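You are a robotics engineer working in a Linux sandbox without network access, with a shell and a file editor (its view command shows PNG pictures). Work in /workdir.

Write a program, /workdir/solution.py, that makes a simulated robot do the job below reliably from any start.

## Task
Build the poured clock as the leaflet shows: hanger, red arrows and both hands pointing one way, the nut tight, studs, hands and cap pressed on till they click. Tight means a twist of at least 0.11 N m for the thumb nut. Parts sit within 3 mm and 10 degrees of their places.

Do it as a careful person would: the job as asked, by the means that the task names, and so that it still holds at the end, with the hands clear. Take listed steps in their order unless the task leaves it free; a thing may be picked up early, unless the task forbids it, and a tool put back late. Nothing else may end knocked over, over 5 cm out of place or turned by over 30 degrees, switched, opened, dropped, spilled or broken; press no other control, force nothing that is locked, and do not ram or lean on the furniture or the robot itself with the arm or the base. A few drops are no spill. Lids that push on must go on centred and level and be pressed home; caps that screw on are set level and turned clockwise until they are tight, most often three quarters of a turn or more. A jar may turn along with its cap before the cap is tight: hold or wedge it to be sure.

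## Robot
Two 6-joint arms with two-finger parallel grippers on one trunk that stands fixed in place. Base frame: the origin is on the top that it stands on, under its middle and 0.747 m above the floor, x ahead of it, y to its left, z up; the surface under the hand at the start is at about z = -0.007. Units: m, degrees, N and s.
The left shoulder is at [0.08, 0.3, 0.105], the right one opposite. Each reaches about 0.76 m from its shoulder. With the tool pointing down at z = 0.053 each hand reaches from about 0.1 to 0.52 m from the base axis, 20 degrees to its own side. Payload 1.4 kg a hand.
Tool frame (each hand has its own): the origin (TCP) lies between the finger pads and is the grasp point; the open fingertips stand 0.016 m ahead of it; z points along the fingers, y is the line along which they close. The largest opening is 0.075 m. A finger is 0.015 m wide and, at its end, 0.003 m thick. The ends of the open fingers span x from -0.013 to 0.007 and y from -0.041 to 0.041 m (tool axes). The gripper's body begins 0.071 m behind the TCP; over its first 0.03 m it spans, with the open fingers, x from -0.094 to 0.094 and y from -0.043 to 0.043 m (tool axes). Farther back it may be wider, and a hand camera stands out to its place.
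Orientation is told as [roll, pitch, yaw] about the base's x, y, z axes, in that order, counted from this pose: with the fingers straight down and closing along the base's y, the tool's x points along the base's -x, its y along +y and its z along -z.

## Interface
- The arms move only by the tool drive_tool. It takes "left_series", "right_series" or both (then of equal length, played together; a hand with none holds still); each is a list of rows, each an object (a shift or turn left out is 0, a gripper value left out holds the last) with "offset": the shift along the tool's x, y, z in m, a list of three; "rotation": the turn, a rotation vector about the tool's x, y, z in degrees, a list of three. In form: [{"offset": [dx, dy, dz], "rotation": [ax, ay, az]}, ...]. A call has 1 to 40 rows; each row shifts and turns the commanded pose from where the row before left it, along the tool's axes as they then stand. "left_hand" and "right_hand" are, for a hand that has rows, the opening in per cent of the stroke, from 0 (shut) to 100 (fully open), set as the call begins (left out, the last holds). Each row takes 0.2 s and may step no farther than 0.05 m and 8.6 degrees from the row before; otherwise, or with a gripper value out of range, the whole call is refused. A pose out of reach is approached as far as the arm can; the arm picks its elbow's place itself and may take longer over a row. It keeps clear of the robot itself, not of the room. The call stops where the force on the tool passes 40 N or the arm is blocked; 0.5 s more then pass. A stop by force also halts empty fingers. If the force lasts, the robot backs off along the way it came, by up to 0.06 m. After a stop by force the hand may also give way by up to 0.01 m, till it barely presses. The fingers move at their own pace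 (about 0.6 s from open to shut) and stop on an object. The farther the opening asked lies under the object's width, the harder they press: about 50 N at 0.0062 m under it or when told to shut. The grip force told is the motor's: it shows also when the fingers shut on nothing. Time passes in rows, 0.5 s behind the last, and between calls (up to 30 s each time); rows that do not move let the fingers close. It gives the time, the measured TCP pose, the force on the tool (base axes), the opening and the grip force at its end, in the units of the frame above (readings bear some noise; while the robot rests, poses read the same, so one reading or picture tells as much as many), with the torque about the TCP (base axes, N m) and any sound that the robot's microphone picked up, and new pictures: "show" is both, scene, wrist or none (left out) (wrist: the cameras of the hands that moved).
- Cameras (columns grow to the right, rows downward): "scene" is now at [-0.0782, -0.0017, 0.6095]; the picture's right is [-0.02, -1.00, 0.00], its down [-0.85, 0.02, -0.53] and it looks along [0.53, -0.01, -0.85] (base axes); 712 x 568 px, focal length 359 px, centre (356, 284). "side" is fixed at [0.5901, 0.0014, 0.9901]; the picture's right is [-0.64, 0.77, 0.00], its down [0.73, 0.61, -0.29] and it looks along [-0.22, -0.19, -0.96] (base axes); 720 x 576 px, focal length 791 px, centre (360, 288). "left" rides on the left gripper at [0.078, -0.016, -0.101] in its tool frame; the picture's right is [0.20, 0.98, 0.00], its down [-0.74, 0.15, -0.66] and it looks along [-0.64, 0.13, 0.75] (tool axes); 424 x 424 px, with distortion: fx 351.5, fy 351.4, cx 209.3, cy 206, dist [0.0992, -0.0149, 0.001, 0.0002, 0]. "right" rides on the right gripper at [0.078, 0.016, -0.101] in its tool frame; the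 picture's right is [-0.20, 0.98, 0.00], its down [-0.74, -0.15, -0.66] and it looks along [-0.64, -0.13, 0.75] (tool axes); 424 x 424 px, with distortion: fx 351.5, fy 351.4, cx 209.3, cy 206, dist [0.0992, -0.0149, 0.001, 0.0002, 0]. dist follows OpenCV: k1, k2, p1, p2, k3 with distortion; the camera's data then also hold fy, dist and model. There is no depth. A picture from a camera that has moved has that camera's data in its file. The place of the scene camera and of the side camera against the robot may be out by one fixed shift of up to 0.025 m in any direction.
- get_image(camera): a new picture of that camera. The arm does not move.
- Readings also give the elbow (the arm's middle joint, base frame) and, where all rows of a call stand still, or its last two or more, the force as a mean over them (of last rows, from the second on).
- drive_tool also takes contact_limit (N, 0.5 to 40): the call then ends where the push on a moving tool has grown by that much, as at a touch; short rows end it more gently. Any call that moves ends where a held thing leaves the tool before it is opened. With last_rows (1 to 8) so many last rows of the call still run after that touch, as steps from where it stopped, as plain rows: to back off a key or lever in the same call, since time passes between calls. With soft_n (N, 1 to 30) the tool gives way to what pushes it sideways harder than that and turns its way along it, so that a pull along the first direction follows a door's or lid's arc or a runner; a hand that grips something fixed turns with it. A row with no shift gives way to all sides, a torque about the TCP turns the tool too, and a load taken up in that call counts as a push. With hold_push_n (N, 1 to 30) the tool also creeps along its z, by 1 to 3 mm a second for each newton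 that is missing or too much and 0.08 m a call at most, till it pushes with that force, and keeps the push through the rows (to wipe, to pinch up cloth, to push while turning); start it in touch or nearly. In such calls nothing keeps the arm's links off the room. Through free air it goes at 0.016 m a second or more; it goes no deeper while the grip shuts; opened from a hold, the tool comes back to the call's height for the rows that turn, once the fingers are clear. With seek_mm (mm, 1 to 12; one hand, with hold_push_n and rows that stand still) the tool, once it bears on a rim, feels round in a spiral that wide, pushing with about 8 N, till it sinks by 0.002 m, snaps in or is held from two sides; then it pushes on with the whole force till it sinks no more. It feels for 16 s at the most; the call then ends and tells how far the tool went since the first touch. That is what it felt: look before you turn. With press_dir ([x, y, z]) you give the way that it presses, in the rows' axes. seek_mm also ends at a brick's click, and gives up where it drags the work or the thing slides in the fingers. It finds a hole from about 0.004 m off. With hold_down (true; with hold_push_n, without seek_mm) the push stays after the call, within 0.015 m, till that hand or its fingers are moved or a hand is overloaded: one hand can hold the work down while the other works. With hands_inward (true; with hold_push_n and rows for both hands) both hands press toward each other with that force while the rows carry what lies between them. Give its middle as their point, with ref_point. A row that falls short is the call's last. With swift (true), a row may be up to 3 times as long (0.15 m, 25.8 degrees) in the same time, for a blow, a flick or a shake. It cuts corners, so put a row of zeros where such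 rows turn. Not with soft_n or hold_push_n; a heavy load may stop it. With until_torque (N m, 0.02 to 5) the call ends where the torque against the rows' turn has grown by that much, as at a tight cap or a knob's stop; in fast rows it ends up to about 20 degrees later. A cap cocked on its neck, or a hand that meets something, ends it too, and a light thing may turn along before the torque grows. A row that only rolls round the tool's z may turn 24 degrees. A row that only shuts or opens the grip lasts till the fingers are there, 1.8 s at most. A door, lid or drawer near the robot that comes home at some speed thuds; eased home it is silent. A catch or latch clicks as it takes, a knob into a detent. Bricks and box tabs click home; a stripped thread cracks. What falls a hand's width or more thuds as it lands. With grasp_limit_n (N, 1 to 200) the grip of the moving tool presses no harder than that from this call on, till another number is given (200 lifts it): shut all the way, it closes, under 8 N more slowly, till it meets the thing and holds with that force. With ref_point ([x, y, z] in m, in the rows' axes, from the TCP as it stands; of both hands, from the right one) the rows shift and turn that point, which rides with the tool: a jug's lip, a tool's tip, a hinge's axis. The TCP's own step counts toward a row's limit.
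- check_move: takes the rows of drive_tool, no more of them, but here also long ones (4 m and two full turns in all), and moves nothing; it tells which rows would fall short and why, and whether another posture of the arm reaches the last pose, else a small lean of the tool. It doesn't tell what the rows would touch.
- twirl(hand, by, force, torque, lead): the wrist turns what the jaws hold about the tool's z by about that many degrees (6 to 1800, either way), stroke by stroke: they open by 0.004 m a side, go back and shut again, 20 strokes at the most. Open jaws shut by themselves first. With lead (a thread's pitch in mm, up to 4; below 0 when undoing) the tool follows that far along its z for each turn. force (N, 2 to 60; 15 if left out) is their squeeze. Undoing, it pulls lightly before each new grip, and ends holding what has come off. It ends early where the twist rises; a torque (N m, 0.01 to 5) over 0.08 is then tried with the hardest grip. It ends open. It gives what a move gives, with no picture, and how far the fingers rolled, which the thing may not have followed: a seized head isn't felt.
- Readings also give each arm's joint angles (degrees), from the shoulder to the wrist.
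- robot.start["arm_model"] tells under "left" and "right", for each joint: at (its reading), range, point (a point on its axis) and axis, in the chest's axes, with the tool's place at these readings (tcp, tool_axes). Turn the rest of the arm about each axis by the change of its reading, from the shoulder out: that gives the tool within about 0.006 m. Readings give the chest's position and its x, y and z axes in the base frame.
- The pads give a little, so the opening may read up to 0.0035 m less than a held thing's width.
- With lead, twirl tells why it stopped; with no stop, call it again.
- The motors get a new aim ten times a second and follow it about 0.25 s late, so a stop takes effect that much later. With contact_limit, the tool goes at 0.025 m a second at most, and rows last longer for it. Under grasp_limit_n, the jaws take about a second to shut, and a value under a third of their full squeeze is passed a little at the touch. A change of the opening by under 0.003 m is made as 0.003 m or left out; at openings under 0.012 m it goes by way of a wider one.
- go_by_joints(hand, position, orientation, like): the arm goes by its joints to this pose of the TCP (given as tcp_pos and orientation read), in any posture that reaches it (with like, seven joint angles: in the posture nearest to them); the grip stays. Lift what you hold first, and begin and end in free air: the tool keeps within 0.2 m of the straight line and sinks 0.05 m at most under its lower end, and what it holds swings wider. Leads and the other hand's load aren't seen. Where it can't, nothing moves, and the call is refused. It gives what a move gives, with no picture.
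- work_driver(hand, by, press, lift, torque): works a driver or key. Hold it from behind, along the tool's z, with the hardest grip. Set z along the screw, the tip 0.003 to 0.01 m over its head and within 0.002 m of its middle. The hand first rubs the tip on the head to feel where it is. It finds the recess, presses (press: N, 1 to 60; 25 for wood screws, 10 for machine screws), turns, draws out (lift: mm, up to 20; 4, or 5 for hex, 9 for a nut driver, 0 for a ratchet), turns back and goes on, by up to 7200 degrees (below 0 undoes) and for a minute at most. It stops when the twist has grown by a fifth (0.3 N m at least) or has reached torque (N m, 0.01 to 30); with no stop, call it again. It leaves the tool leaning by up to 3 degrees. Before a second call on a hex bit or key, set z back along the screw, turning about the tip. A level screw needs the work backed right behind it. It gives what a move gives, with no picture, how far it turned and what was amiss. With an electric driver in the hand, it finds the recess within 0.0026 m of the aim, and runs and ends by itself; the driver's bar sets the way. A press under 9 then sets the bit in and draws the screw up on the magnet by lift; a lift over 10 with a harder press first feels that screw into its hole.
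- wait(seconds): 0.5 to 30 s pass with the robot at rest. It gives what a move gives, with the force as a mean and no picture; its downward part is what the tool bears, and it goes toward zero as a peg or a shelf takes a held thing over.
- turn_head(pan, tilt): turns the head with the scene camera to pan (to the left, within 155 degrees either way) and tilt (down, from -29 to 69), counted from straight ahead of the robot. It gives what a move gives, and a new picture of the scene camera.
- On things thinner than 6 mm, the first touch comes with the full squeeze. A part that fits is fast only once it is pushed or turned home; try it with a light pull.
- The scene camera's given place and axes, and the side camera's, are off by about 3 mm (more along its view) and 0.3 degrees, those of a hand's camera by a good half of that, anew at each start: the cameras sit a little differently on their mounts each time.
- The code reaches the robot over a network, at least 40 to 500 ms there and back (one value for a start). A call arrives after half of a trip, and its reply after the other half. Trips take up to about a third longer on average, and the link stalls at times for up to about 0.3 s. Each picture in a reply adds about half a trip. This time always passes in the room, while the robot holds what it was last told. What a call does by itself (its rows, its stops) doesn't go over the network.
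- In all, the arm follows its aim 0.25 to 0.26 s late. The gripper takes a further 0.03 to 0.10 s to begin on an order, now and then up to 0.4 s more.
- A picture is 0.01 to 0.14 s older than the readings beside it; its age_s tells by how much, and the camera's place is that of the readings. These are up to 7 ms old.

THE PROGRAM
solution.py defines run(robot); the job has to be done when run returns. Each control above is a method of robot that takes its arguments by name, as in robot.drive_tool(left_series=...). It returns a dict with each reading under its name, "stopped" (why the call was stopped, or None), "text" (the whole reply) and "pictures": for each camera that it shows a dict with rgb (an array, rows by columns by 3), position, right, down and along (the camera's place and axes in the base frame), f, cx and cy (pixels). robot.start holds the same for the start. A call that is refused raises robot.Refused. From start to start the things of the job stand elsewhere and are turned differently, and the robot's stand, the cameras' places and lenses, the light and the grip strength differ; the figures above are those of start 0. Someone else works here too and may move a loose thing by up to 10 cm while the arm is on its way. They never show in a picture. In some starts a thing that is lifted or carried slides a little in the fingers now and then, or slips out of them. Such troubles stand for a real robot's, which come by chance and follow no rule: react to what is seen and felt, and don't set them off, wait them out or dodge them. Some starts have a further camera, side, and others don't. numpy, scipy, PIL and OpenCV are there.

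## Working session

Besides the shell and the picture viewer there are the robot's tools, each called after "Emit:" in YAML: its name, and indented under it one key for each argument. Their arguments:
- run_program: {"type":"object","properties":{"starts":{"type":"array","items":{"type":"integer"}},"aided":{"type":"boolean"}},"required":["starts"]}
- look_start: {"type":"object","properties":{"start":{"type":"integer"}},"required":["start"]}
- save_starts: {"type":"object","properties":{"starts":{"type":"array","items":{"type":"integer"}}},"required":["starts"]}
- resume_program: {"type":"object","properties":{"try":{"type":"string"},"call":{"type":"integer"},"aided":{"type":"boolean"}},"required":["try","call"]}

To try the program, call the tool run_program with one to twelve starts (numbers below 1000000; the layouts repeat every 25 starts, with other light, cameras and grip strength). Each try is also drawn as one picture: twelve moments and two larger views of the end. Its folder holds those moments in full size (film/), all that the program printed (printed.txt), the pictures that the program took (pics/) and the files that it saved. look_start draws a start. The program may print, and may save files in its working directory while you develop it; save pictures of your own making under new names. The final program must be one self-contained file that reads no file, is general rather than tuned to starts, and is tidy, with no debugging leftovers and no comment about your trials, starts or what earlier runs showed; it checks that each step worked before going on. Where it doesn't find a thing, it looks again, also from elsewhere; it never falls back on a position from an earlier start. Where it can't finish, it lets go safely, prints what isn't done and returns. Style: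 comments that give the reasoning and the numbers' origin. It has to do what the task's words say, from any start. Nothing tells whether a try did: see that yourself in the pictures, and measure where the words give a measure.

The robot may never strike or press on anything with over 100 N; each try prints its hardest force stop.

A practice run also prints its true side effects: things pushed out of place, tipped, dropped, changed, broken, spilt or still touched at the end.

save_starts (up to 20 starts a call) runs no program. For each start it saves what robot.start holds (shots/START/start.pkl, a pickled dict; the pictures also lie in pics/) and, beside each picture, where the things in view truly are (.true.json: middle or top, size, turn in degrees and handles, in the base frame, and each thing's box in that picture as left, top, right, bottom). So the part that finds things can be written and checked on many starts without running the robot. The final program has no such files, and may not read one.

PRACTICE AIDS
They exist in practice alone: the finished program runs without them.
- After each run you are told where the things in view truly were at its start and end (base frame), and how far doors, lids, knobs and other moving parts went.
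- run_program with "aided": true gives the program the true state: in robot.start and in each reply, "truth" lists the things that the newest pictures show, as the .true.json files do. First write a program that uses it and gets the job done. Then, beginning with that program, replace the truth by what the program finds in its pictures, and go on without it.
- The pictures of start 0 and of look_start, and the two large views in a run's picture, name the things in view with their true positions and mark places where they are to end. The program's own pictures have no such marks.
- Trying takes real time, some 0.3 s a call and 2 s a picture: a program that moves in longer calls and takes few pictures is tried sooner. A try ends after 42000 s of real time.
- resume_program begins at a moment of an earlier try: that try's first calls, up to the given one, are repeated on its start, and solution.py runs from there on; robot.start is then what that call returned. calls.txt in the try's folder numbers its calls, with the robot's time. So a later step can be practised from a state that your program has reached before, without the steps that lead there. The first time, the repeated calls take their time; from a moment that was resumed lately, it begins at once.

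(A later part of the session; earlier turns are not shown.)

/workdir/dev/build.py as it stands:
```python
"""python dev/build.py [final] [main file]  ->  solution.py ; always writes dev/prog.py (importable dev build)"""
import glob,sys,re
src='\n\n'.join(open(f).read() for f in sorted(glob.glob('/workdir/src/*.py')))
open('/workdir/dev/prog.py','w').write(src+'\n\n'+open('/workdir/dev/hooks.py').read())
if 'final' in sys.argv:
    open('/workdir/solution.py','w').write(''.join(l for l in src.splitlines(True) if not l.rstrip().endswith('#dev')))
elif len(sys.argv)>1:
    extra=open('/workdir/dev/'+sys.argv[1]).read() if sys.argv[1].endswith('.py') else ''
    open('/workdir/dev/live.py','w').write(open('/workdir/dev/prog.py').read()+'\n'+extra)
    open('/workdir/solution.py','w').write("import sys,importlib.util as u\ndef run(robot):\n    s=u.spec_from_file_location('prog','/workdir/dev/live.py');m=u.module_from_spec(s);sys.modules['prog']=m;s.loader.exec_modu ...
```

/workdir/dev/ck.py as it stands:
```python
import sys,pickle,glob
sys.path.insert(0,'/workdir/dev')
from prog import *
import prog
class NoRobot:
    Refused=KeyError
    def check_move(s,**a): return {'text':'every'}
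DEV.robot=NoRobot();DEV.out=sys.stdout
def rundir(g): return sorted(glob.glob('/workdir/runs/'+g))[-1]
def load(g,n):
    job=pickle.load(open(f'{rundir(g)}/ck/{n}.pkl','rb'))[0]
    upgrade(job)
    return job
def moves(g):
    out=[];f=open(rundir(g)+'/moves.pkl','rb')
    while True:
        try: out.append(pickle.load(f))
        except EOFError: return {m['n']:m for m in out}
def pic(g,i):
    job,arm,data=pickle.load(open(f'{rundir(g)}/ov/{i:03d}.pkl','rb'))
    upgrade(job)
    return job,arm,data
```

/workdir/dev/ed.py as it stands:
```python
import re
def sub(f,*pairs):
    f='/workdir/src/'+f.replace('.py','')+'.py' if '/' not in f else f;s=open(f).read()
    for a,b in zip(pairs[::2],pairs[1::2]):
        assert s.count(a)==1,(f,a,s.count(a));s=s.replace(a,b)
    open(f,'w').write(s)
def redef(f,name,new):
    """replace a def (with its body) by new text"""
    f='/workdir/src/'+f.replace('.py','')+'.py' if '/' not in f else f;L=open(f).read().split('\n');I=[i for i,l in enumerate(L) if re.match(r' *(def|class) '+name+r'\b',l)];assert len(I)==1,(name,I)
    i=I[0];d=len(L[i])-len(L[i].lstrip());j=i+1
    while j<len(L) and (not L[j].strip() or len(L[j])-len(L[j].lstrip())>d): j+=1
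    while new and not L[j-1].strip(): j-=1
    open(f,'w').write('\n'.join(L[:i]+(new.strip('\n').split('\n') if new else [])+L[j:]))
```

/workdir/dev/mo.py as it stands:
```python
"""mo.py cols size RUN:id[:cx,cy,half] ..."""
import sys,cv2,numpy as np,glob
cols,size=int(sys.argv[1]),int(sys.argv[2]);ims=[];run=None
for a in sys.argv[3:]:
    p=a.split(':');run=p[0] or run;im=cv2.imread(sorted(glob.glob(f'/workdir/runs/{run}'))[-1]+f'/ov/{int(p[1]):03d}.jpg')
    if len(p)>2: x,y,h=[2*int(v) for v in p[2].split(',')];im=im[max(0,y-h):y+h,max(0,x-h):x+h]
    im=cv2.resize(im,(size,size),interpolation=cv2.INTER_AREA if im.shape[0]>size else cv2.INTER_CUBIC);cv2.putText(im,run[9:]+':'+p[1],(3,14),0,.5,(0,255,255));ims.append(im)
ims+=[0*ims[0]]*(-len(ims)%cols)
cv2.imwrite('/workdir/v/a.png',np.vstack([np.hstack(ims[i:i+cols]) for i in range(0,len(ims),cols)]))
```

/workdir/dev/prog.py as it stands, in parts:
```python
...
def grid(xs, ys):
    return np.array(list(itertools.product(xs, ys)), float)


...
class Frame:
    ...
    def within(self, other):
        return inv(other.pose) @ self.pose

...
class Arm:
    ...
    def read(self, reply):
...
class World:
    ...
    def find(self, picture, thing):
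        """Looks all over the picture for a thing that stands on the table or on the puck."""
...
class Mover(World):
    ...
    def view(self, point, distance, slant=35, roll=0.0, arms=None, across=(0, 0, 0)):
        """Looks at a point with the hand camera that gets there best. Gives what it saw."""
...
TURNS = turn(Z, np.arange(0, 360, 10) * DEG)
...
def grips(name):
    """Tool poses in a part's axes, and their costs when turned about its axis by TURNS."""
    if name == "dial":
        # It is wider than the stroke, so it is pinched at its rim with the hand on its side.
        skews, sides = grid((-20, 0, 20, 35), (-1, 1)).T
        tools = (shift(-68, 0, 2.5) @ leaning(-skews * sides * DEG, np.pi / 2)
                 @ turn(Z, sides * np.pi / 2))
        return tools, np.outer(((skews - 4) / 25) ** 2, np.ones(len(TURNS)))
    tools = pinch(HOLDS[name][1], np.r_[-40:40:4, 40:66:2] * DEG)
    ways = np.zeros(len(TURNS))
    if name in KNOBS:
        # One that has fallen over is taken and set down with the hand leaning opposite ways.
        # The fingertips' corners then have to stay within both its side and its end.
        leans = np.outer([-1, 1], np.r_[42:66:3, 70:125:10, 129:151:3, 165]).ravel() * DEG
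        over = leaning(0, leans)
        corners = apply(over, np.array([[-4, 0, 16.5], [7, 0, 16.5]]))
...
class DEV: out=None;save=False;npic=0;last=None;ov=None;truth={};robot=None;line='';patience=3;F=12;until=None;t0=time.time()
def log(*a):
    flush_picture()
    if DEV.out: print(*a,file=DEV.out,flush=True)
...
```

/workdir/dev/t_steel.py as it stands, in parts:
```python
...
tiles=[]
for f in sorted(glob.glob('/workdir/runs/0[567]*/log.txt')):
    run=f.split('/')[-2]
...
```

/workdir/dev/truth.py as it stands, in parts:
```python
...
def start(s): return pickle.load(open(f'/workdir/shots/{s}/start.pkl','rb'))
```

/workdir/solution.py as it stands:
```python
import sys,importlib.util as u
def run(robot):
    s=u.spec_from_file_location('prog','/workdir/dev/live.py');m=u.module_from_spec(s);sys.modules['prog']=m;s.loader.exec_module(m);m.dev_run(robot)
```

```bash
cd /workdir/runs; awk '/== held dial/,/TROUBLE/' 072_start38/log.txt | head -60 | cut -c1-170; echo ...; grep -n -A200 "trouble call 357" 072_start38/log.txt | grep -E "miss|TRUE|TROUBLE|==" | head -30;  cat ../src/e_arm.py
```

```text
== held dial call 248 real 244s cpu 21s
  c250 r 37r at [ 442.4 -184.8   97.1] lag [-1.8 -2.1  0.7] F [-0.  2. -0.] op 4.3   
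   p104:  boar(166 0.81 0.8 m1.4) boar(164 0.80 0.8 m1.0) hold!(62 0.63 0.5 m1.1) hold(62 0.82 0.5 m3.0)*
   p105:  hold!(110 0.62 0.3 m5.8) hold(106 0.76 0.3 m2.3) dial(68 0.85 0.4 m1.9) boar(62 0.73 0.6 m0.6) boar(69 0.77 0.5 m0.4) move!(87 0.46 0.4 m5.3) move!(70 0.24 0.4 
  c253 r 3r at [ 450.5 -181.9   81.4] lag [ 0.4 -0.9  2. ] F [-0.  1. -0.] op 4.3   
   p106:  boar(193 0.85 0.8 m0.3) hold(40 0.93 0.2 m1.1) hold!(50 0.66 0.2 m0.6)
   p107:  hold!(129 0.27 0.5 m2.2) hold(120 0.71 0.2 m2.3) dial(67 0.87 0.4 m1.2) boar(59 0.86 0.6 m0.6) hour!(48 0.67 0.3 m1.4) hour!(48 0.75 0.3 m1.2) move!(64 0.41 0.4
   miss [ 1.35 -0.12  3.46]
  c256 r 2r at [ 452.8 -181.3   81.5] lag [-0.2 -1.3  4.7] F [ 1.  2. -1.] op 4.3   
   p108:  boar(187 0.85 0.8 m0.2) hold(43 0.93 0.5 m0.5)
   p109:  hold!(125 0.35 0.2 m4.2) hold(111 0.73 0.2 m2.2) dial(67 0.91 0.4 m1.1) boar(59 0.90 0.6 m0.5) hour!(47 0.60 0.2 m1.0) hour!(47 0.74 0.2 m1.1) minu!(35 0.80 0.2
   miss [-0.91 -0.54  3.37]
  c259 r 2r at [ 452.3 -181.4   83.3] lag [ 0.1 -1.   3.8] F [ 1.  1. -1.] op 4.3   
   p110:  boar(187 0.87 0.9 m0.3) hold(44 0.93 0.4 m0.7)
   p111:  hold!(127 0.20 0.5 m2.1) hold(111 0.74 0.3 m2.4) dial(68 0.90 0.4 m1.1) boar(63 0.94 0.6 m0.4) hour!(47 0.72 0.2 m1.0) hour(47 0.89 0.3 m1.0) minu(32 0.91 0.2 m
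   miss [0.24 0.22 1.59]
  c262 r 5r at [ 451.1 -183.3   78.8] lag [ 0.7  0.2 -4.8] F [1. 0. 0.] op 4.3   
   p112:  boar(191 0.87 0.8 m0.2) hold(39 0.92 0.3 m0.7)
   p113:  hold!(117 0.21 0.5 m2.7) hold(114 0.75 0.3 m2.5) dial(66 0.98 0.4 m0.7) boar(55 0.87 0.6 m0.5) move!(47 0.47 0.2 m0.7) move!(48 0.46 0.2 m0.7) hour!(45 0.67 0.3
   off [-0.98 -2.3  36.33]
  c265 r 12r at [ 451.6 -185.1   74.7] lag [ -1.7   4.2 -19.2] F [1. 2. 3.] op 4.3   
   off ~
   p114:  boar(194 0.88 0.8 m0.2) hold(39 0.87 0.2 m0.4) hold(41 0.85 0.2 m0.3)
   p115:  hold!(121 0.18 0.6 m2.1) hold(120 0.76 0.2 m2.6) dial!(65 0.20 0.4 m0.2) move!(46 0.34 0.1 m1.6) move!(45 0.36 0.2 m1.6) boar(60 0.87 0.6 m2.0) hour(45 0.78 0.3
   off [-0.83 -4.04 33.27]
  c268 r 5r at [ 451.  -183.6   76.1] lag [ 0.9  1.9 -7.3] F [ 0. -2.  1.] op 4.3   
   p116:  boar(205 0.86 0.8 m0.2) hold!(32 0.75 0.2 m0.2) hold!(30 0.70 0.2 m0.4)
   p117:  hold!(115 0.23 0.4 m1.1) hold(112 0.74 0.3 m2.3) dial!(67 0.42 0.4 m0.7) boar(58 0.86 0.6 m1.3) move!(45 0.28 0.1 m0.9) move!(47 0.34 0.1 m0.9) hour!(44 0.73 0.
   off [-1.67 -4.05 35.37]
  c271 r 12r at [ 451.5 -185.5   73.2] lag [ -2.2   3.3 -20.9] F [0. 3. 3.] op 4.3   
   off ~
   p118:  boar(208 0.88 0.8 m0.1) hold!(32 0.75 0.2 m0.2) hold!(33 0.76 0.3 m0.4)
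   p119:  hold!(121 0.17 0.4 m2.0) hold(118 0.74 0.3 m2.7) move!(40 0.31 0.2 m2.6) move!(71 0.38 0.3 m4.3) dial!(64 0.23 0.4 m0.3) boar(56 0.82 0.5 m2.5) boar(58 0.84 0.5
   off [-1.33 -4.13 33.38]
  c274 r 5r at [ 452.3 -182.7   77.7] lag [-0.1  2.8 -8. ] F [-1. -2.  2.] op 4.3   
   p120:  boar(208 0.88 0.8 m0.1) hold!(30 0.70 0.2 m0.3)
   p121:  hold!(115 0.17 0.3 m2.1) hold(108 0.74 0.2 m2.3) dial(67 0.66 0.4 m0.9) boar(56 0.80 0.6 m1.9) boar(56 0.86 0.6 m1.5) hour!(45 0.73 0.3 m1.9) hour(45 0.91 0.3 m
   off [-0.64 -3.16 35.75]
  c277 r 12r at [ 452.4 -184.9   73.5] lag [ -1.7   3.5 -20.1] F [0. 2. 4.] op 4.3   
   off ~
   p122:  boar(209 0.88 0.8 m0.1) hold!(32 0.72 0.2 m0.3) hold!(35 0.71 0.3 m0.6)
   p123:  hold!(113 0.19 0.6 m1.6) hold!(116 0.70 0.2 m2.6) dial!(65 0.23 0.4 m0.3) move!(71 0.30 0.4 m4.1) move!(62 0.27 0.1 m2.1) boar(58 0.84 0.5 m2.2) boar(57 0.86 0.
   off [-0.69 -3.88 33.64]
  c280 r 5r at [ 453.  -181.8   77.6] lag [-0.6  2.7 -7.9] F [-0. -2.  2.] op 4.3   
   p124:  boar(211 0.87 0.8 m0.1) hold!(31 0.61 0.2 m0.6) hold!(32 0.72 0.2 m1.6)
   p125:  hold!(112 0.57 0.3 m5.4) hold(108 0.74 0.3 m2.3) dial(67 0.67 0.4 m0.9) boar(54 0.85 0.6 m1.6) hour(49 0.84 0.3 m0.5) hour(49 0.80 0.2 m0.6) move!(42 0.43 0.1 m
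   off [ 0.01 -2.48 35.92]
  c283 r 12r at [ 452.7 -184.1   74.1] lag [ -1.3   3.4 -20.4] F [-0.  3.  3.] op 4.3   
   off ~
   p126:  boar(207 0.88 0.8 m0.1) hold!(33 0.67 0.2 m0.4) hold!(33 0.76 0.2 m0.8)
   p127:  hold!(119 0.16 0.6 m1.6) hold(115 0.75 0.2 m2.6) dial!(66 0.23 0.4 m0.3) boar(60 0.85 0.5 m1.7) move!(44 0.34 0.2 m0.4) move!(43 0.41 0.2 m0.3) hour(48 0.83 0.2
   off [-0.37 -3.3  33.77]
  c286 r 5r at [ 453.7 -181.9   77.8] lag [-1.   1.9 -8.2] F [-0. -2.  1.] op 4.3   
   p128:  boar(211 0.87 0.8 m0.1) hold!(31 0.71 0.2 m0.4) hold!(35 0.69 0.2 m0.9)
   p129:  hold!(114 0.55 0.2 m5.9) hold(115 0.82 0.2 m2.3) dial(67 0.78 0.4 m0.9) boar(55 0.89 0.6 m1.1) hour(46 0.80 0.3 m0.8) hour(46 0.83 0.3 m0.7) move!(39 0.54 0.2 m
   off [ 0.68 -1.94 35.88]
  c289 r 12r at [ 453.6 -185.1   73.7] lag [ -1.5   5.2 -19.5] F [-0. -4.  3.] op 4.3   
   off ~
   p130:  boar(207 0.88 0.8 m0.1) hold!(32 0.66 0.2 m0.7) hold!(35 0.74 0.3 m1.0)
   p131:  hold!(117 0.19 0.5 m1.9) hold(115 0.80 0.3 m2.7) dial!(64 0.25 0.4 m0.2) boar(61 0.90 0.5 m2.3) move!(44 0.41 0.1 m0.4) move!(43 0.39 0.1 m0.5) hour!(51 0.73 0.
...
382:== trouble call 357 real 602s cpu 43s
395-   miss [ 0.3  -0.75  4.3 ]
399-   miss [ 0.81 -0.54  3.7 ]
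403-   miss [ 0.06 -1.52 -0.78]
407-   miss [ 0.81 -0.35  0.76]
552-TROUBLE the dial does not go into its place
553-== trouble call 478 real 1004s cpu 62s
# ------------------------------------------------------------------ one arm

# Rough mass (kg) and centre of links 2 to 6, for the torque of their weight.
MASSES = [(1.4, (0, 0, 132)), (1.0, (-30, 0, 122)), (0.45, (-40, 0, 37)), (0.4, (0, 0, 0)),
          (0.7, (5, 0, 75))]
# Under that torque a joint droops by its backlash, which a small torque (N m) takes up, and by
# some give per N m. These were fitted to the hand cameras' pictures of things that stand still.
BACKLASH, TAKE_UP = 0.2 * DEG, np.repeat([0.5, 0.15], 3)
GIVE = DEG * np.repeat([0.045, 0.2], 3)
# How far else a joint may be from its reading: a fixed offset, a share of its droop, two terms
# that vary with its angle, and play, which is new after each move.
JOINT_DOUBT = np.array([DEG * np.repeat([0.8, 2.7], 3), [0.25] * 6, *[[0.2 * DEG] * 6] * 2])
PLAY = DEG * np.array([0.16, 0.08, 0.1, 0.16, 0.15, 0.15])
FOOT_TILT = twist(DEG * np.array([0, 0, 0, 0.12, -0.95, 0]))    # from the same fit, for both arms
# Friction leaves each joint this far short of its command, so commands lead by as much. The
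# lead builds up over the joint's first travel. Both were measured with small steps.
FRICTION = DEG * np.array([0.18, 0.28, 0.27, 0.20, 0.15, 0.20])
FRICTION_TRAVEL = DEG * np.array([0.17, 0.05, 0.05, 0.07, 0.05, 0.07])
STIFFNESS = 1000 * np.array([80, 80, 80, 10, 10, 10])   # N mm a radian, from pressing on a top
ROW_GRAIN = doubt(0.1, 0.1, 0.01, 0.01)     # finer parts of a row get lost on the way
MOST_TRIM = doubt(7, 7, 2, 2)           # more than friction explains; it would press with 4 N
PARKED = DEG * np.array([0, -26, 72, 78, 0, 0])     # high over its own foot, out of the head's view
# Sections of a finger: z, far x, inner and outer y from its pad. The near x is always 7.
FINGER = np.array([[14.5, -4, 0, 3], [-13, -28, 0.8, 7.5], [-45, -58, 3, 21], [-72, -84, 8, 27]])


def finger_hulls(opening, margin=0):
    return np.array([[(x, side * (opening / 2 + y), z) for z, far, inner, outer in FINGER
                      for x in (far - margin, 7 + margin) for y in (inner - margin, outer + margin)]
                     for side in (-1, 1)])


def finger_points(opening):
    points = []
    for z in (14.5, 10, 5, -1, -8, -16, -25, -35, -45):
        far, inner, outer = (np.interp(-z, -FINGER[:, 0], FINGER[:, k]) for k in (1, 2, 3))
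        ys = np.outer([-1, 1], opening / 2 + np.array([inner, outer])).ravel()
        points.append(at_height(grid(np.linspace(far, 7, 3 if z > 0 else 5), ys), z))
    return np.concatenate(points)


def body_points(side, opening):
    """The gripper behind its fingers: racks that slide out with them, motor and camera."""
    half = max(43, opening / 2 + 28)
    return np.r_[at_height(grid(np.linspace(-72, 7, 5), (-opening / 2 - 25, opening / 2 + 25)), -60),
                 at_height(grid(np.linspace(-93, 6, 6), np.linspace(-half, half, 5)), -71),
                 at_height(grid([-94], np.linspace(-half, half, 5)), -50),
                 at_height(grid((-93, -44, 6), (-half, half)), -88),
                 np.concatenate([at_height(circle(62, -44, 0, 8), z) for z in (-115, -142, -169, -195)]),
                 np.concatenate([at_height(circle(width, 80, -16 * side, 10), z)
                                 for width, z in ((28, -88), (38, -100), (34, -122))]),
                 at_height(grid((10, 30, 50), (-10, 10)), -95)]


def arm_points(side, joints):
    """Points round the wrist's motors, the forearm and the elbow, in base axes."""
    links = link_poses(side, joints)
    wrist = np.array([*itertools.product((-105, -35), (-40, 40), (-35, 40, 105)),
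                      *itertools.product([40], (-39, -13, 13, 39), range(-35, 106, 28))])
    forearm = np.array([*itertools.product((-85, -30), (-30, 30), (-10, 70, 150, 220)),
                        *itertools.product((-30, 30), (-36, 36), (-30, 30))])
    return np.concatenate([apply(links[3], wrist), apply(links[2], forearm)], -2)


class Arm:
    """Drives one arm by true poses, and is the frame of its tool."""

    def __init__(self, robot, belief, name):
        self.robot, self.belief, self.name = robot, belief, name
        self.side = side = 1 if name == "left" else -1
        self.axis = np.array([LINKS[0][0][X], side * ARM_Y])
        self.terms = belief.add(JOINT_DOUBT.ravel()).reshape(JOINT_DOUBT.shape)
        belief.mean[self.terms[1]] = 1
        self.play = belief.add(PLAY)
        self.foot = Frame(belief, None, shift(*self.axis) @ FOOT_TILT, doubt(3, 2, 0.18))
        mount = shift(78, -16 * side, -101)
        mount[:3, :3] = Rotation.from_matrix(np.transpose([
            [0.203 * side, 0.979, 0], [-0.739, 0.153 * side, -0.656],
            [-0.6426, 0.133 * side, 0.7545]])).as_matrix()
        self.camera = Frame(belief, self, mount @ shift(z=-1.1), doubt(1, 2.1, 0.16, 0.16))
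        self.held, self.clicked = None, False
        self.joints = np.zeros(6)
        self.read(robot.start)
        self.restart()

    def restart(self):
        """After a stop, or a call that steers itself, the robot's command is where the arm is."""
        self.command, self.aim = self.reading, self.joints
        self.slack = self.trim = np.zeros(6)

    def resync(self):
        """In free air the arm is within a few millimetres of the robot's command, which the
        one kept here is eased toward. After a stop under load it may be far out."""
        error = untwist(inv(link_poses(self.side, self.aim)[6]) @ self.reading)
        self.command = self.command @ twist(error * (0.2 if (abs(error) < MOST_TRIM).all() else 1))

    def read(self, reply):
        self.reading = shift(*np.multiply(reply[self.name + "_tcp_pos"], 1000))
        self.reading[:3, :3] = Rotation.from_euler(
            "xyz", reply[self.name + "_orientation"], degrees=True).as_matrix() @ DOWN[:3, :3]
        self.opening = 1000 * reply[self.name + "_opening"]
        self.clicked |= any(word in str(reply.get("heard")) for word in ("snap", "click"))
        self.leant = any(self.name in key and "leant" in key for key in reply)
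        joints = joints_for(self.side, self.reading)
        kept = np.exp(-abs(joints - self.joints) / (0.6 * DEG) - 0.05)
        stretched = np.interp(joints[2] / DEG, (22, 32), (3, 1))    # the model holds less well there
        self.belief.fade(self.play, kept, stretched * PLAY * np.sqrt(1 - kept ** 2))
        self.joints, self.pattern, self.known = joints, self.patterns(joints), {}

    def patterns(self, joints):
        """What the terms of JOINT_DOUBT are multiplied by in a posture."""
        links = link_poses(self.side, joints)
        torque, mass, moment = np.zeros(joints.shape), 0, 0
        for k in range(5, 0, -1):
            mass += MASSES[k - 1][0]
            moment = moment + MASSES[k - 1][0] * (links[k] @ [*MASSES[k - 1][1], 1])[..., :3]
            lever = (moment - mass * links[k][..., :3, 3]) / 1000
            torque[..., k] = (np.cross(lever, [0, 0, -9.81]) * links[k][..., :3, LINKS[k][1]]).sum(-1)
        swing = joints - DEG * np.array([0, 20, 90, 60, 0, 0])      # from a usual posture
        droop = BACKLASH * np.tanh(torque / TAKE_UP) + GIVE * torque
        return np.stack([np.ones(joints.shape), droop, np.sin(swing), 1 - np.cos(swing)], -2)

    @property
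    def true_joints(self):
        mean = self.belief.mean
        return self.joints + (self.pattern * mean[self.terms]).sum(0) + mean[self.play]

    @property
    def base(self):
        """Carries the model of the arm to where its foot truly stands."""
        return self.foot.pose @ shift(*-self.axis)

    def state(self):
        mean, joints = self.belief.mean, self.true_joints
        key = len(mean), *joints, *mean[self.foot.index]
            links = self.base @ link_poses(self.side, joints)
            axes = np.array([link[:3, axis] for link, (_, axis) in zip(links, LINKS)])
            screws = np.c_[np.cross(links[:6, :3, 3], axes), axes].T
            slopes = self.foot.state()[1]
            slopes[:, self.terms] = screws[:, None] * self.pattern
            slopes[:, self.play] = screws
            self.known = {key: (links[6], slopes)}
        return tuple(part.copy() for part in self.known[key])

    @property
    def pose(self):
        return self.state()[0]

    @property
    def shape(self):
        left, right = finger_hulls(self.opening, 0.4)
        return Shape(99).solid(left).solid(right)

    @property
    def load(self):
        """The corners of the held part in tool axes."""
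        return apply(self.held.within(self), self.held.shape.corners) if self.held else None

    def joints_at(self, tool):
        """The joint readings at which the tool truly has this pose."""
        true = joints = joints_for(self.side, inv(self.base) @ tool)
        for _ in range(2):
            joints = true - (self.patterns(joints) * self.belief.mean[self.terms]).sum(-2)
        return joints

    def tool_at(self, joints):
        joints = joints + (self.patterns(joints) * self.belief.mean[self.terms]).sum(-2)
        return self.base @ link_poses(self.side, joints)[6]

    def series(self, steps):
        return {self.name + "_series": [{"offset": (step[:3] / 1000).tolist(),
                                         "rotation": (step[3:] / DEG).tolist()} for step in steps]}

    def allows(self, postures):
        """Whether the robot, which keeps clear of itself, lets the arm take these postures."""
        postures = postures[np.isfinite(postures).all(1)]
        tools = link_poses(self.side, postures)[6]
        if (apply(tools, np.array([[0, 0, 0], -TCP]))[..., X] > 260).all():
            return True
        lead = np.linspace([self.aim, PARKED], [PARKED, postures[0]], 3, False, axis=1)
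        tools = [self.command, *link_poses(self.side, lead.reshape(6, 6))[6], *tools]
        steps = [untwist(inv(a) @ b) for a, b in zip(tools, tools[1:])]
        try:
            text = self.robot.check_move(**self.series(steps))["text"]
        except self.robot.Refused:
            return False
        short = re.search(r"short: rows? [\d, to]*?(\d+) \(", text)
        log("   check", text[:90]) if "every" not in text else 0  #dev
        return not short or int(short[1]) <= 6

    def drive(self, postures, opening=None, skips=2, **options):
        """Moves through the joint readings, one to a row. The robot's command carries over
        from call to call, so it is kept here too."""
        if not np.isfinite(postures).all():
            raise Trouble(f"a pose is out of the {self.name} arm's reach")
        if opening is not None:
            options[self.name + "_hand"] = float(np.clip(100 * opening / STROKE, 0, 100))
        tools = link_poses(self.side, np.array([self.aim, *postures]))[6]
        postures = np.concatenate([
            np.linspace(start, end, 1 + len(between(*ends, 42, 7.8 * DEG)))[1:]
            for start, end, *ends in zip([self.aim, *postures], postures, tools, tools[1:])])
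        aims, commands, steps = [self.aim, *np.clip(postures[:40], *RANGES)], [self.command], []
        for last, aim in zip(aims, aims[1:]):
            self.slack = np.clip(self.slack + (aim - last) / FRICTION_TRAVEL, -1, 1)
            command = link_poses(self.side, np.clip(aim + FRICTION * self.slack, *RANGES))[6]
            step = untwist(inv(commands[-1]) @ command)
            step /= max(1, norm(step[:3]) / 49, norm(step[3:]) / (8.5 * DEG))   # the next row catches up
            steps.append(ROW_GRAIN * np.round(step / ROW_GRAIN))
            commands.append(commands[-1] @ twist(steps[-1]))
        try:
            reply = self.robot.drive_tool(**self.series(steps), **options)
        except self.robot.Refused as refusal:
            raise Trouble(f"the robot refused a move: {refusal}") from refusal
        self.aim, self.command, count = aims[-1], commands[-1], len(steps)
        self.read(reply)
        log_move(self, count, options, reply)  #dev
        reach = " ".join(str(reply[key]) for key in reply if "out of reach" in key)
        short = re.search(r"row (\d+): ([^;]*); short by ([\d.]+) m and ([\d.]+) deg", reach)
        if reply["stopped"] or reach and not short:
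            self.restart()
            raise Stopped(f"the {self.name} arm stopped: {reply['stopped'] or reach}")
        if short:
            # The call ended part way through that row. A degree counts like 4 mm.
            count, step = int(short[1]), steps[int(short[1]) - 1]
            missing = min(1, (1000 * float(short[3]) + 4 * float(short[4]))
                          / (norm(step[:3]) + 4 * norm(step[3:]) / DEG + 1e-9))
            self.aim = aims[count] + missing * (aims[count - 1] - aims[count])
            self.command = commands[count - 1] @ twist((1 - missing) * step)
            if abs(self.aim - postures[-1]).max() < 2.5 * DEG:
                return
            if not skips or count == len(postures):
                raise Stopped(f"the {self.name} arm fell short: {short[2]}")
        if count < len(postures):
            self.drive(postures[count:], None, skips - bool(short), **options)

    def follow(self, poses, free=True, **options):
        """Moves through true poses. If the tool is free, what it is off its aim is partly sag
        and partly chance, and most of it is trimmed away; else it is a push, and is not."""
        if free:
            error = untwist(inv(self.pose) @ self.tool_at(self.aim))
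            self.trim = np.clip(0.7 * self.trim + 0.3 * error, -MOST_TRIM, MOST_TRIM)
        self.drive(self.joints_at(np.array([*poses, poses[-1]]) @ twist(self.trim)), **options)

    def push(self, point, forces, turns=(0, 0, 0), start=None):
        """Pushes with these forces, one to a row, at a point that touches something, while the
        tool turns about it by these rotation vectors (all in base axes). The joints are springs,
        so each one's aim leads by its share of the torque."""
        turns = twist(np.pad(np.broadcast_to(turns, np.shape(forces)), [(0, 0), (3, 0)]))
        tools = shift(*point) @ turns @ shift(*-point) @ self.tool_at(self.joints if start is None else start)
        links = self.base @ link_poses(self.side, joints_for(self.side, inv(self.base) @ tools))
        torques = [(np.cross(point - link[:, :3, 3], forces) * link[:, :3, axis]).sum(1)
                   for link, (_, axis) in zip(links, LINKS)]
        self.drive(self.joints_at(tools) + np.transpose(torques) / STIFFNESS)

    def move(self, goal, step=12.0, **options):
        self.follow(between(self.pose, goal, step), **options)

    def set_opening(self, opening, **options):
        self.slack = np.zeros(6)        # else the hand would creep on meanwhile
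        self.drive([self.aim] * 3, opening, **options)


def between(start, end, step=20.0, turn_step=7 * DEG):
    """Poses along the straight way from one pose to another, without the first."""
    way = end[:3, 3] - start[:3, 3]
    swing = untwist(inv(start) @ end) * [0, 0, 0, 1, 1, 1]
    count = int(np.ceil(max(norm(way) / step, norm(swing) / turn_step, 1e-9)))
    return np.array([shift(*way * k / count) @ start @ twist(swing * k / count)
                     for k in range(1, count + 1)])
```

```bash
cd /workdir/dev; ./E mo.py 3 424 072_start38:111 :113 :129; grep -n -A400 "trouble call 357" ../runs/072_start38/log.txt | grep -E "off \[|TRUE|TROUBLE|==|plan" | sed -n 20,60p | cut -c1-150
```

```text
492-   off [ 1.27  0.18 35.52]
497-   off [ 1.08 -2.52 33.61]
501-   off [ 0.66 -0.04 35.92]
506-   off [ 0.8  -2.26 33.46]
510-   off [ 0.94 -1.26 35.18]
515-   off [ 0.63 -1.32 33.45]
519-   off [-0.2  -1.91 35.42]
524-   off [-0.34 -2.01 33.38]
528-   off [-1.01 -1.36 35.75]
533-   off [-1.34 -1.44 33.45]
537-   off [-0.07  0.16 35.92]
542-   off [-0.14 -2.24 33.43]
546-   off [ 0.05 -0.68 35.52]
551-   off [-0.06 -2.36 33.38]
552-TROUBLE the dial does not go into its place
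553-== trouble call 478 real 1004s cpu 62s
559-plan dial left lean 90 way 0 tip 0 cost inf pick inf 2 stations
592-   off [-0.44 -1.51 -1.01]
601-   TRUE dial [345. -60.  33.] z [30. 35.] yaw 171.0 tilt 0 | est [351.4 -62.3  33.9] yaw 171.3 tilt 0.1
602-== put dial call 529 real 1069s cpu 65s
603-plan dial right lean 90 way 27 tip 4 cost 4.8 pick 1.9 1 stations
619-   TRUE dial [347. -56.  74.] z [ 39. 109.] yaw 170.0 tilt 26 | est [351.6 -57.8  74.4] yaw 170.3 tilt 25.5
620-== held dial call 542 real 1093s cpu 67s
631-   off [-1.11 -0.75 30.84]
635-   off [ 0.03 -0.95 20.4 ]
639-   off [-0.68 -0.53 11.97]
644-   TRUE dial [ 441. -263.   31.] z [28. 33.] yaw 124.0 tilt 0 | est [ 446.4 -264.4   31.2] yaw 124.5 tilt 0.2
645-== put dial call 563 real 1138s cpu 70s
647-   TRUE dial [ 441. -263.   31.] z [28. 33.] yaw 124.0 tilt 0 | est [ 446.4 -264.4   31.2] yaw 124.5 tilt 0.2
648-plan steel washer right lean 24 way 3 tip 0 cost 1.8 pick 0.6 1 stations
669-   TRUE steel washer [ 536. -474.   45.] z [44. 46.] yaw -126.0 tilt 0 | est [ 542.3 -477.7   45.2] yaw -48.0 tilt 0.4
670-== held steel washer call 578 real 1156s cpu 71s
684-   off [ 0.58  0.12 27.93]
687-   off [ 1.23  0.24 20.73]
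690-   off [ 0.01  0.05 14.03]
693-   off [0.89 0.06 6.26]
697-   TRUE steel washer [ 442. -262.   34.] z [33. 35.] yaw -106.0 tilt 0 | est [ 447.  -263.9   35. ] yaw -28.3 tilt 0.3
698-== put steel washer call 597 real 1191s cpu 74s
699-plan thumb nut right lean 32 way 3 tip 0 cost 2.1 pick 0.8 1 stations
717-   TRUE thumb nut [ 568. -512.   48.] z [44. 53.] yaw -132.0 tilt 1 | est [ 575.5 -515.9   48.8] yaw -48.1 tilt 0.5
718-== held thumb nut call 610 real 1205s cpu 75s
```

View /workdir/v/a.png

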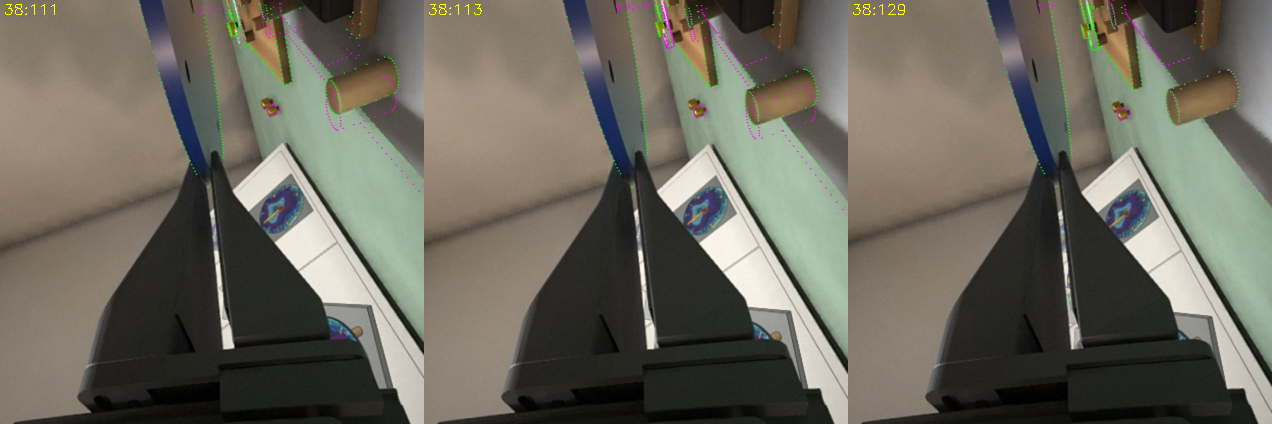

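```bash
cd /workdir/dev; ./E <<'X'
from ck import *
import re,io
DEV.out=io.StringIO()
for f in sorted(glob.glob('/workdir/runs/0[567]*/log.txt')):
    run=f.split('/')[-2]; t=open(f).read()
    for m in re.finditer(r'== held dial call (\d+)',t):
        try: job=load(run,int(m[1]))
        except Exception: continue
        d=job.kit['dial']; a=d.parent
        c=d.within(a)[:3,3]; p=d.within(a.camera)[:3,3]
        rest=t[m.end():]; rest=rest[:rest.find('\n==')]
        pl=re.findall(r'plan dial.*',t[:m.start()])
        print(run,'skew %.0f'%np.degrees(np.arctan2(c[0],c[2])),'px',(p[:2]/p[2]*351+208).round(),'offs',rest.count('off ['),pl[-1][10:] if pl else '')
X
```

```text
058_start21 skew -3 px [206. 115.] offs 1 left lean 90 way 15 tip 2 cost 11.9 pick 1.8 2 stations
058_start21 skew 1 px [202. 102.] offs 4 right lean 90 way 29 tip 1 cost 4.1 pick 1.8 1 stations
058_start23 skew 22 px [218.  59.] offs 1 left lean 90 way 14 tip 6 cost 13.7 pick 1.7 2 stations
058_start23 skew 1 px [200. 102.] offs 3 right lean 90 way 32 tip 2 cost 3.9 pick 1.7 1 stations
058_start24 skew 1 px [202. 105.] offs 3 right lean 90 way 18 tip 3 cost 5.0 pick 1.7 1 stations
058_start3 skew 0 px [213. 106.] offs 4 left lean 90 way 34 tip 3 cost 4.5 pick 1.8 1 stations
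058_start4 skew 2 px [205. 102.] offs 3 right lean 90 way 17 tip 2 cost 3.7 pick 1.7 1 stations
058_start5 skew 0 px [202. 111.] offs 1 right lean 90 way 27 tip 1 cost 11.9 pick 1.8 2 stations
058_start5 skew 1 px [204. 104.] offs 3 left lean 90 way 27 tip 3 cost 3.9 pick 1.8 1 stations
062_start20 skew 2 px [205. 102.] offs 3 left lean 90 way 3 tip 4 cost 4.3 pick 1.8 1 stations
062_start28 skew -1 px [210. 107.] offs 5 left lean 90 way 34 tip 3 cost 4.5 pick 1.8 1 stations
062_start36 skew -1 px [202. 113.] offs 1 right lean 90 way 20 tip 2 cost 23.8 pick 1.8 2 stations
062_start36 skew 18 px [192.  72.] offs 1 right lean 90 way 16 tip 3 cost 13.8 pick 1.8 2 stations
062_start36 skew -1 px [212. 111.] offs 3 right lean 90 way 9 tip 2 cost 3.9 pick 1.8 1 stations
062_start40 skew 1 px [204. 108.] offs 3 right lean 90 way 17 tip 3 cost 3.8 pick 1.8 1 stations
062_start44 skew 20 px [189.  63.] offs 1 right lean 90 way 24 tip 5 cost 16.3 pick 2.0 2 stations
062_start44 skew 18 px [190.  67.] offs 4 right lean 90 way 30 tip 5 cost 6.4 pick 1.9 1 stations
062_start5 skew -3 px [204. 118.] offs 1 right lean 90 way 27 tip 1 cost 11.9 pick 1.8 2 stations
062_start5 skew 1 px [204. 106.] offs 3 left lean 90 way 27 tip 3 cost 3.9 pick 1.8 1 stations
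062_start9 skew 1 px [200. 108.] offs 4 right lean 90 way 11 tip 2 cost 3.9 pick 1.8 1 stations
070_start42 skew 1 px [206. 107.] offs 3 right lean 90 way 18 tip 4 cost 4.1 pick 1.8 1 stations
070_start71 skew 1 px [211. 103.] offs 3 left lean 90 way 10 tip 5 cost 4.9 pick 1.8 1 stations
070_start77 skew 2 px [205. 106.] offs 3 right lean 90 way 15 tip 2 cost 3.7 pick 1.7 1 stations
070_start90 skew -0 px [203. 108.] offs 5 right lean 90 way 17 tip 3 cost 3.8 pick 1.8 1 stations
070_start91 skew -1 px [211. 111.] offs 4 left lean 90 way 35 tip 6 cost 5.9 pick 1.9 1 stations
072_start38 skew 36 px [189.  10.] offs 32 right lean 90 way 15 tip 7 cost 9.0 pick 1.7 1 stations
072_start38 skew -1 px [202. 110.] offs 3 right lean 90 way 27 tip 4 cost 4.8 pick 1.9 1 stations
073_start107 skew 1 px [204. 105.] offs 4 right lean 90 way 29 tip 5 cost 4.9 pick 2.5 1 stations
073_start116 skew 18 px [223.  78.] offs 4 left lean 90 way 33 tip 6 cost 5.9 pick 1.9 1 stations
073_start25 skew -2 px [215. 113.] offs 1 right lean 90 way 24 tip 2 cost 13.8 pick 1.8 2 stations
073_start25 skew 21 px [193.  61.] offs 3 right lean 90 way 21 tip 5 cost 5.3 pick 1.9 1 stations
073_start29 skew 2 px [202. 101.] offs 3 right lean 90 way 17 tip 2 cost 3.7 pick 1.7 1 stations
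073_start53 skew -1 px [214. 110.] offs 5 left lean 90 way 34 tip 3 cost 4.8 pick 1.8 1 stations
073_start56 skew -0 px [213. 110.] offs 6 left lean 90 way 6 tip 3 cost 4.1 pick 1.7 1 stations
073_start84 skew -0 px [216. 115.] offs 3 right lean 90 way 19 tip 5 cost 5.4 pick 1.8 1 stations
```

```bash
cd /workdir/dev; ./E <<'X'
from ed import *
sub('i_planning','''        skews, sides = grid((-20, 0, 20, 35), (-1, 1)).T
''','''        # Skewed by over 20 degrees, it has its hole at the very edge of the camera's view.
        skews, sides = grid((-20, 0, 20, 30), (-1, 1)).T
''','''np.outer(((skews - 4) / 25) ** 2, np.ones(len(TURNS)))''','''np.outer(((skews - 4) / 25) ** 2 + 7 * (skews > 20), np.ones(len(TURNS)))''')
X
cat t_plan.py; python build.py run
```

```text
from off import *
import sys
def sim(n,j=None):
    j=j or world(n);out='';t0=time.time()
    if j.kit['dial'].parent: j.note_puck()
    for name in SEATS:
        for p in (sorted(j.studs,key=lambda s:-tilt_of(s.pose)) if name=='stud' else [j.kit[name]]):
            seats=j.seats(p);txt=''
            if p.rests_on(j.table):

              for hop in range(5):
                st,c,a,g=j.plan(p,seats)
                if not np.isfinite(c): txt+=f"X{min(norm(p.pose[:2,3]-[60,y]) for y in(300,-300))/10:.0f}";break
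                if hop==0: txt+=f'{c:.0f}'
                T=p.pose@g;tools,_=grips(name);cand=(TURNS[:,None]@tools).reshape(-1,4,4)
                tips=j.station_of(p).tips;cand2=(TURNS[:,None,None]@tips@tools[:,None]).reshape(len(cand),-1,4,4);g0=cand[abs(cand2-g).sum((2,3)).min(1).argmin()]
                p.put(a,inv(g0),doubt());a.held=p;s,L=j.choose_place(a,st);a.held=None
                if s is None: txt+='?';break
                txt+=a.name[0]
                if s.is_seat: seats=[s];break
                p.put(s.parent,s.local@turn(Z,yaw_of(L)) if name=='dial' else L,doubt())
            else: txt='-'
            p.put(seats[0].parent,seats[0].local@shift(z=-5.9*(name=='thumb nut')),doubt());j.done.append(p);out+=f'{txt:7s}'
    print(f'{n:4d}',out,f'{time.time()-t0:.0f}s',flush=True)
if __name__=='__main__':
    for n in eval(sys.argv[1]): sim(n)
```

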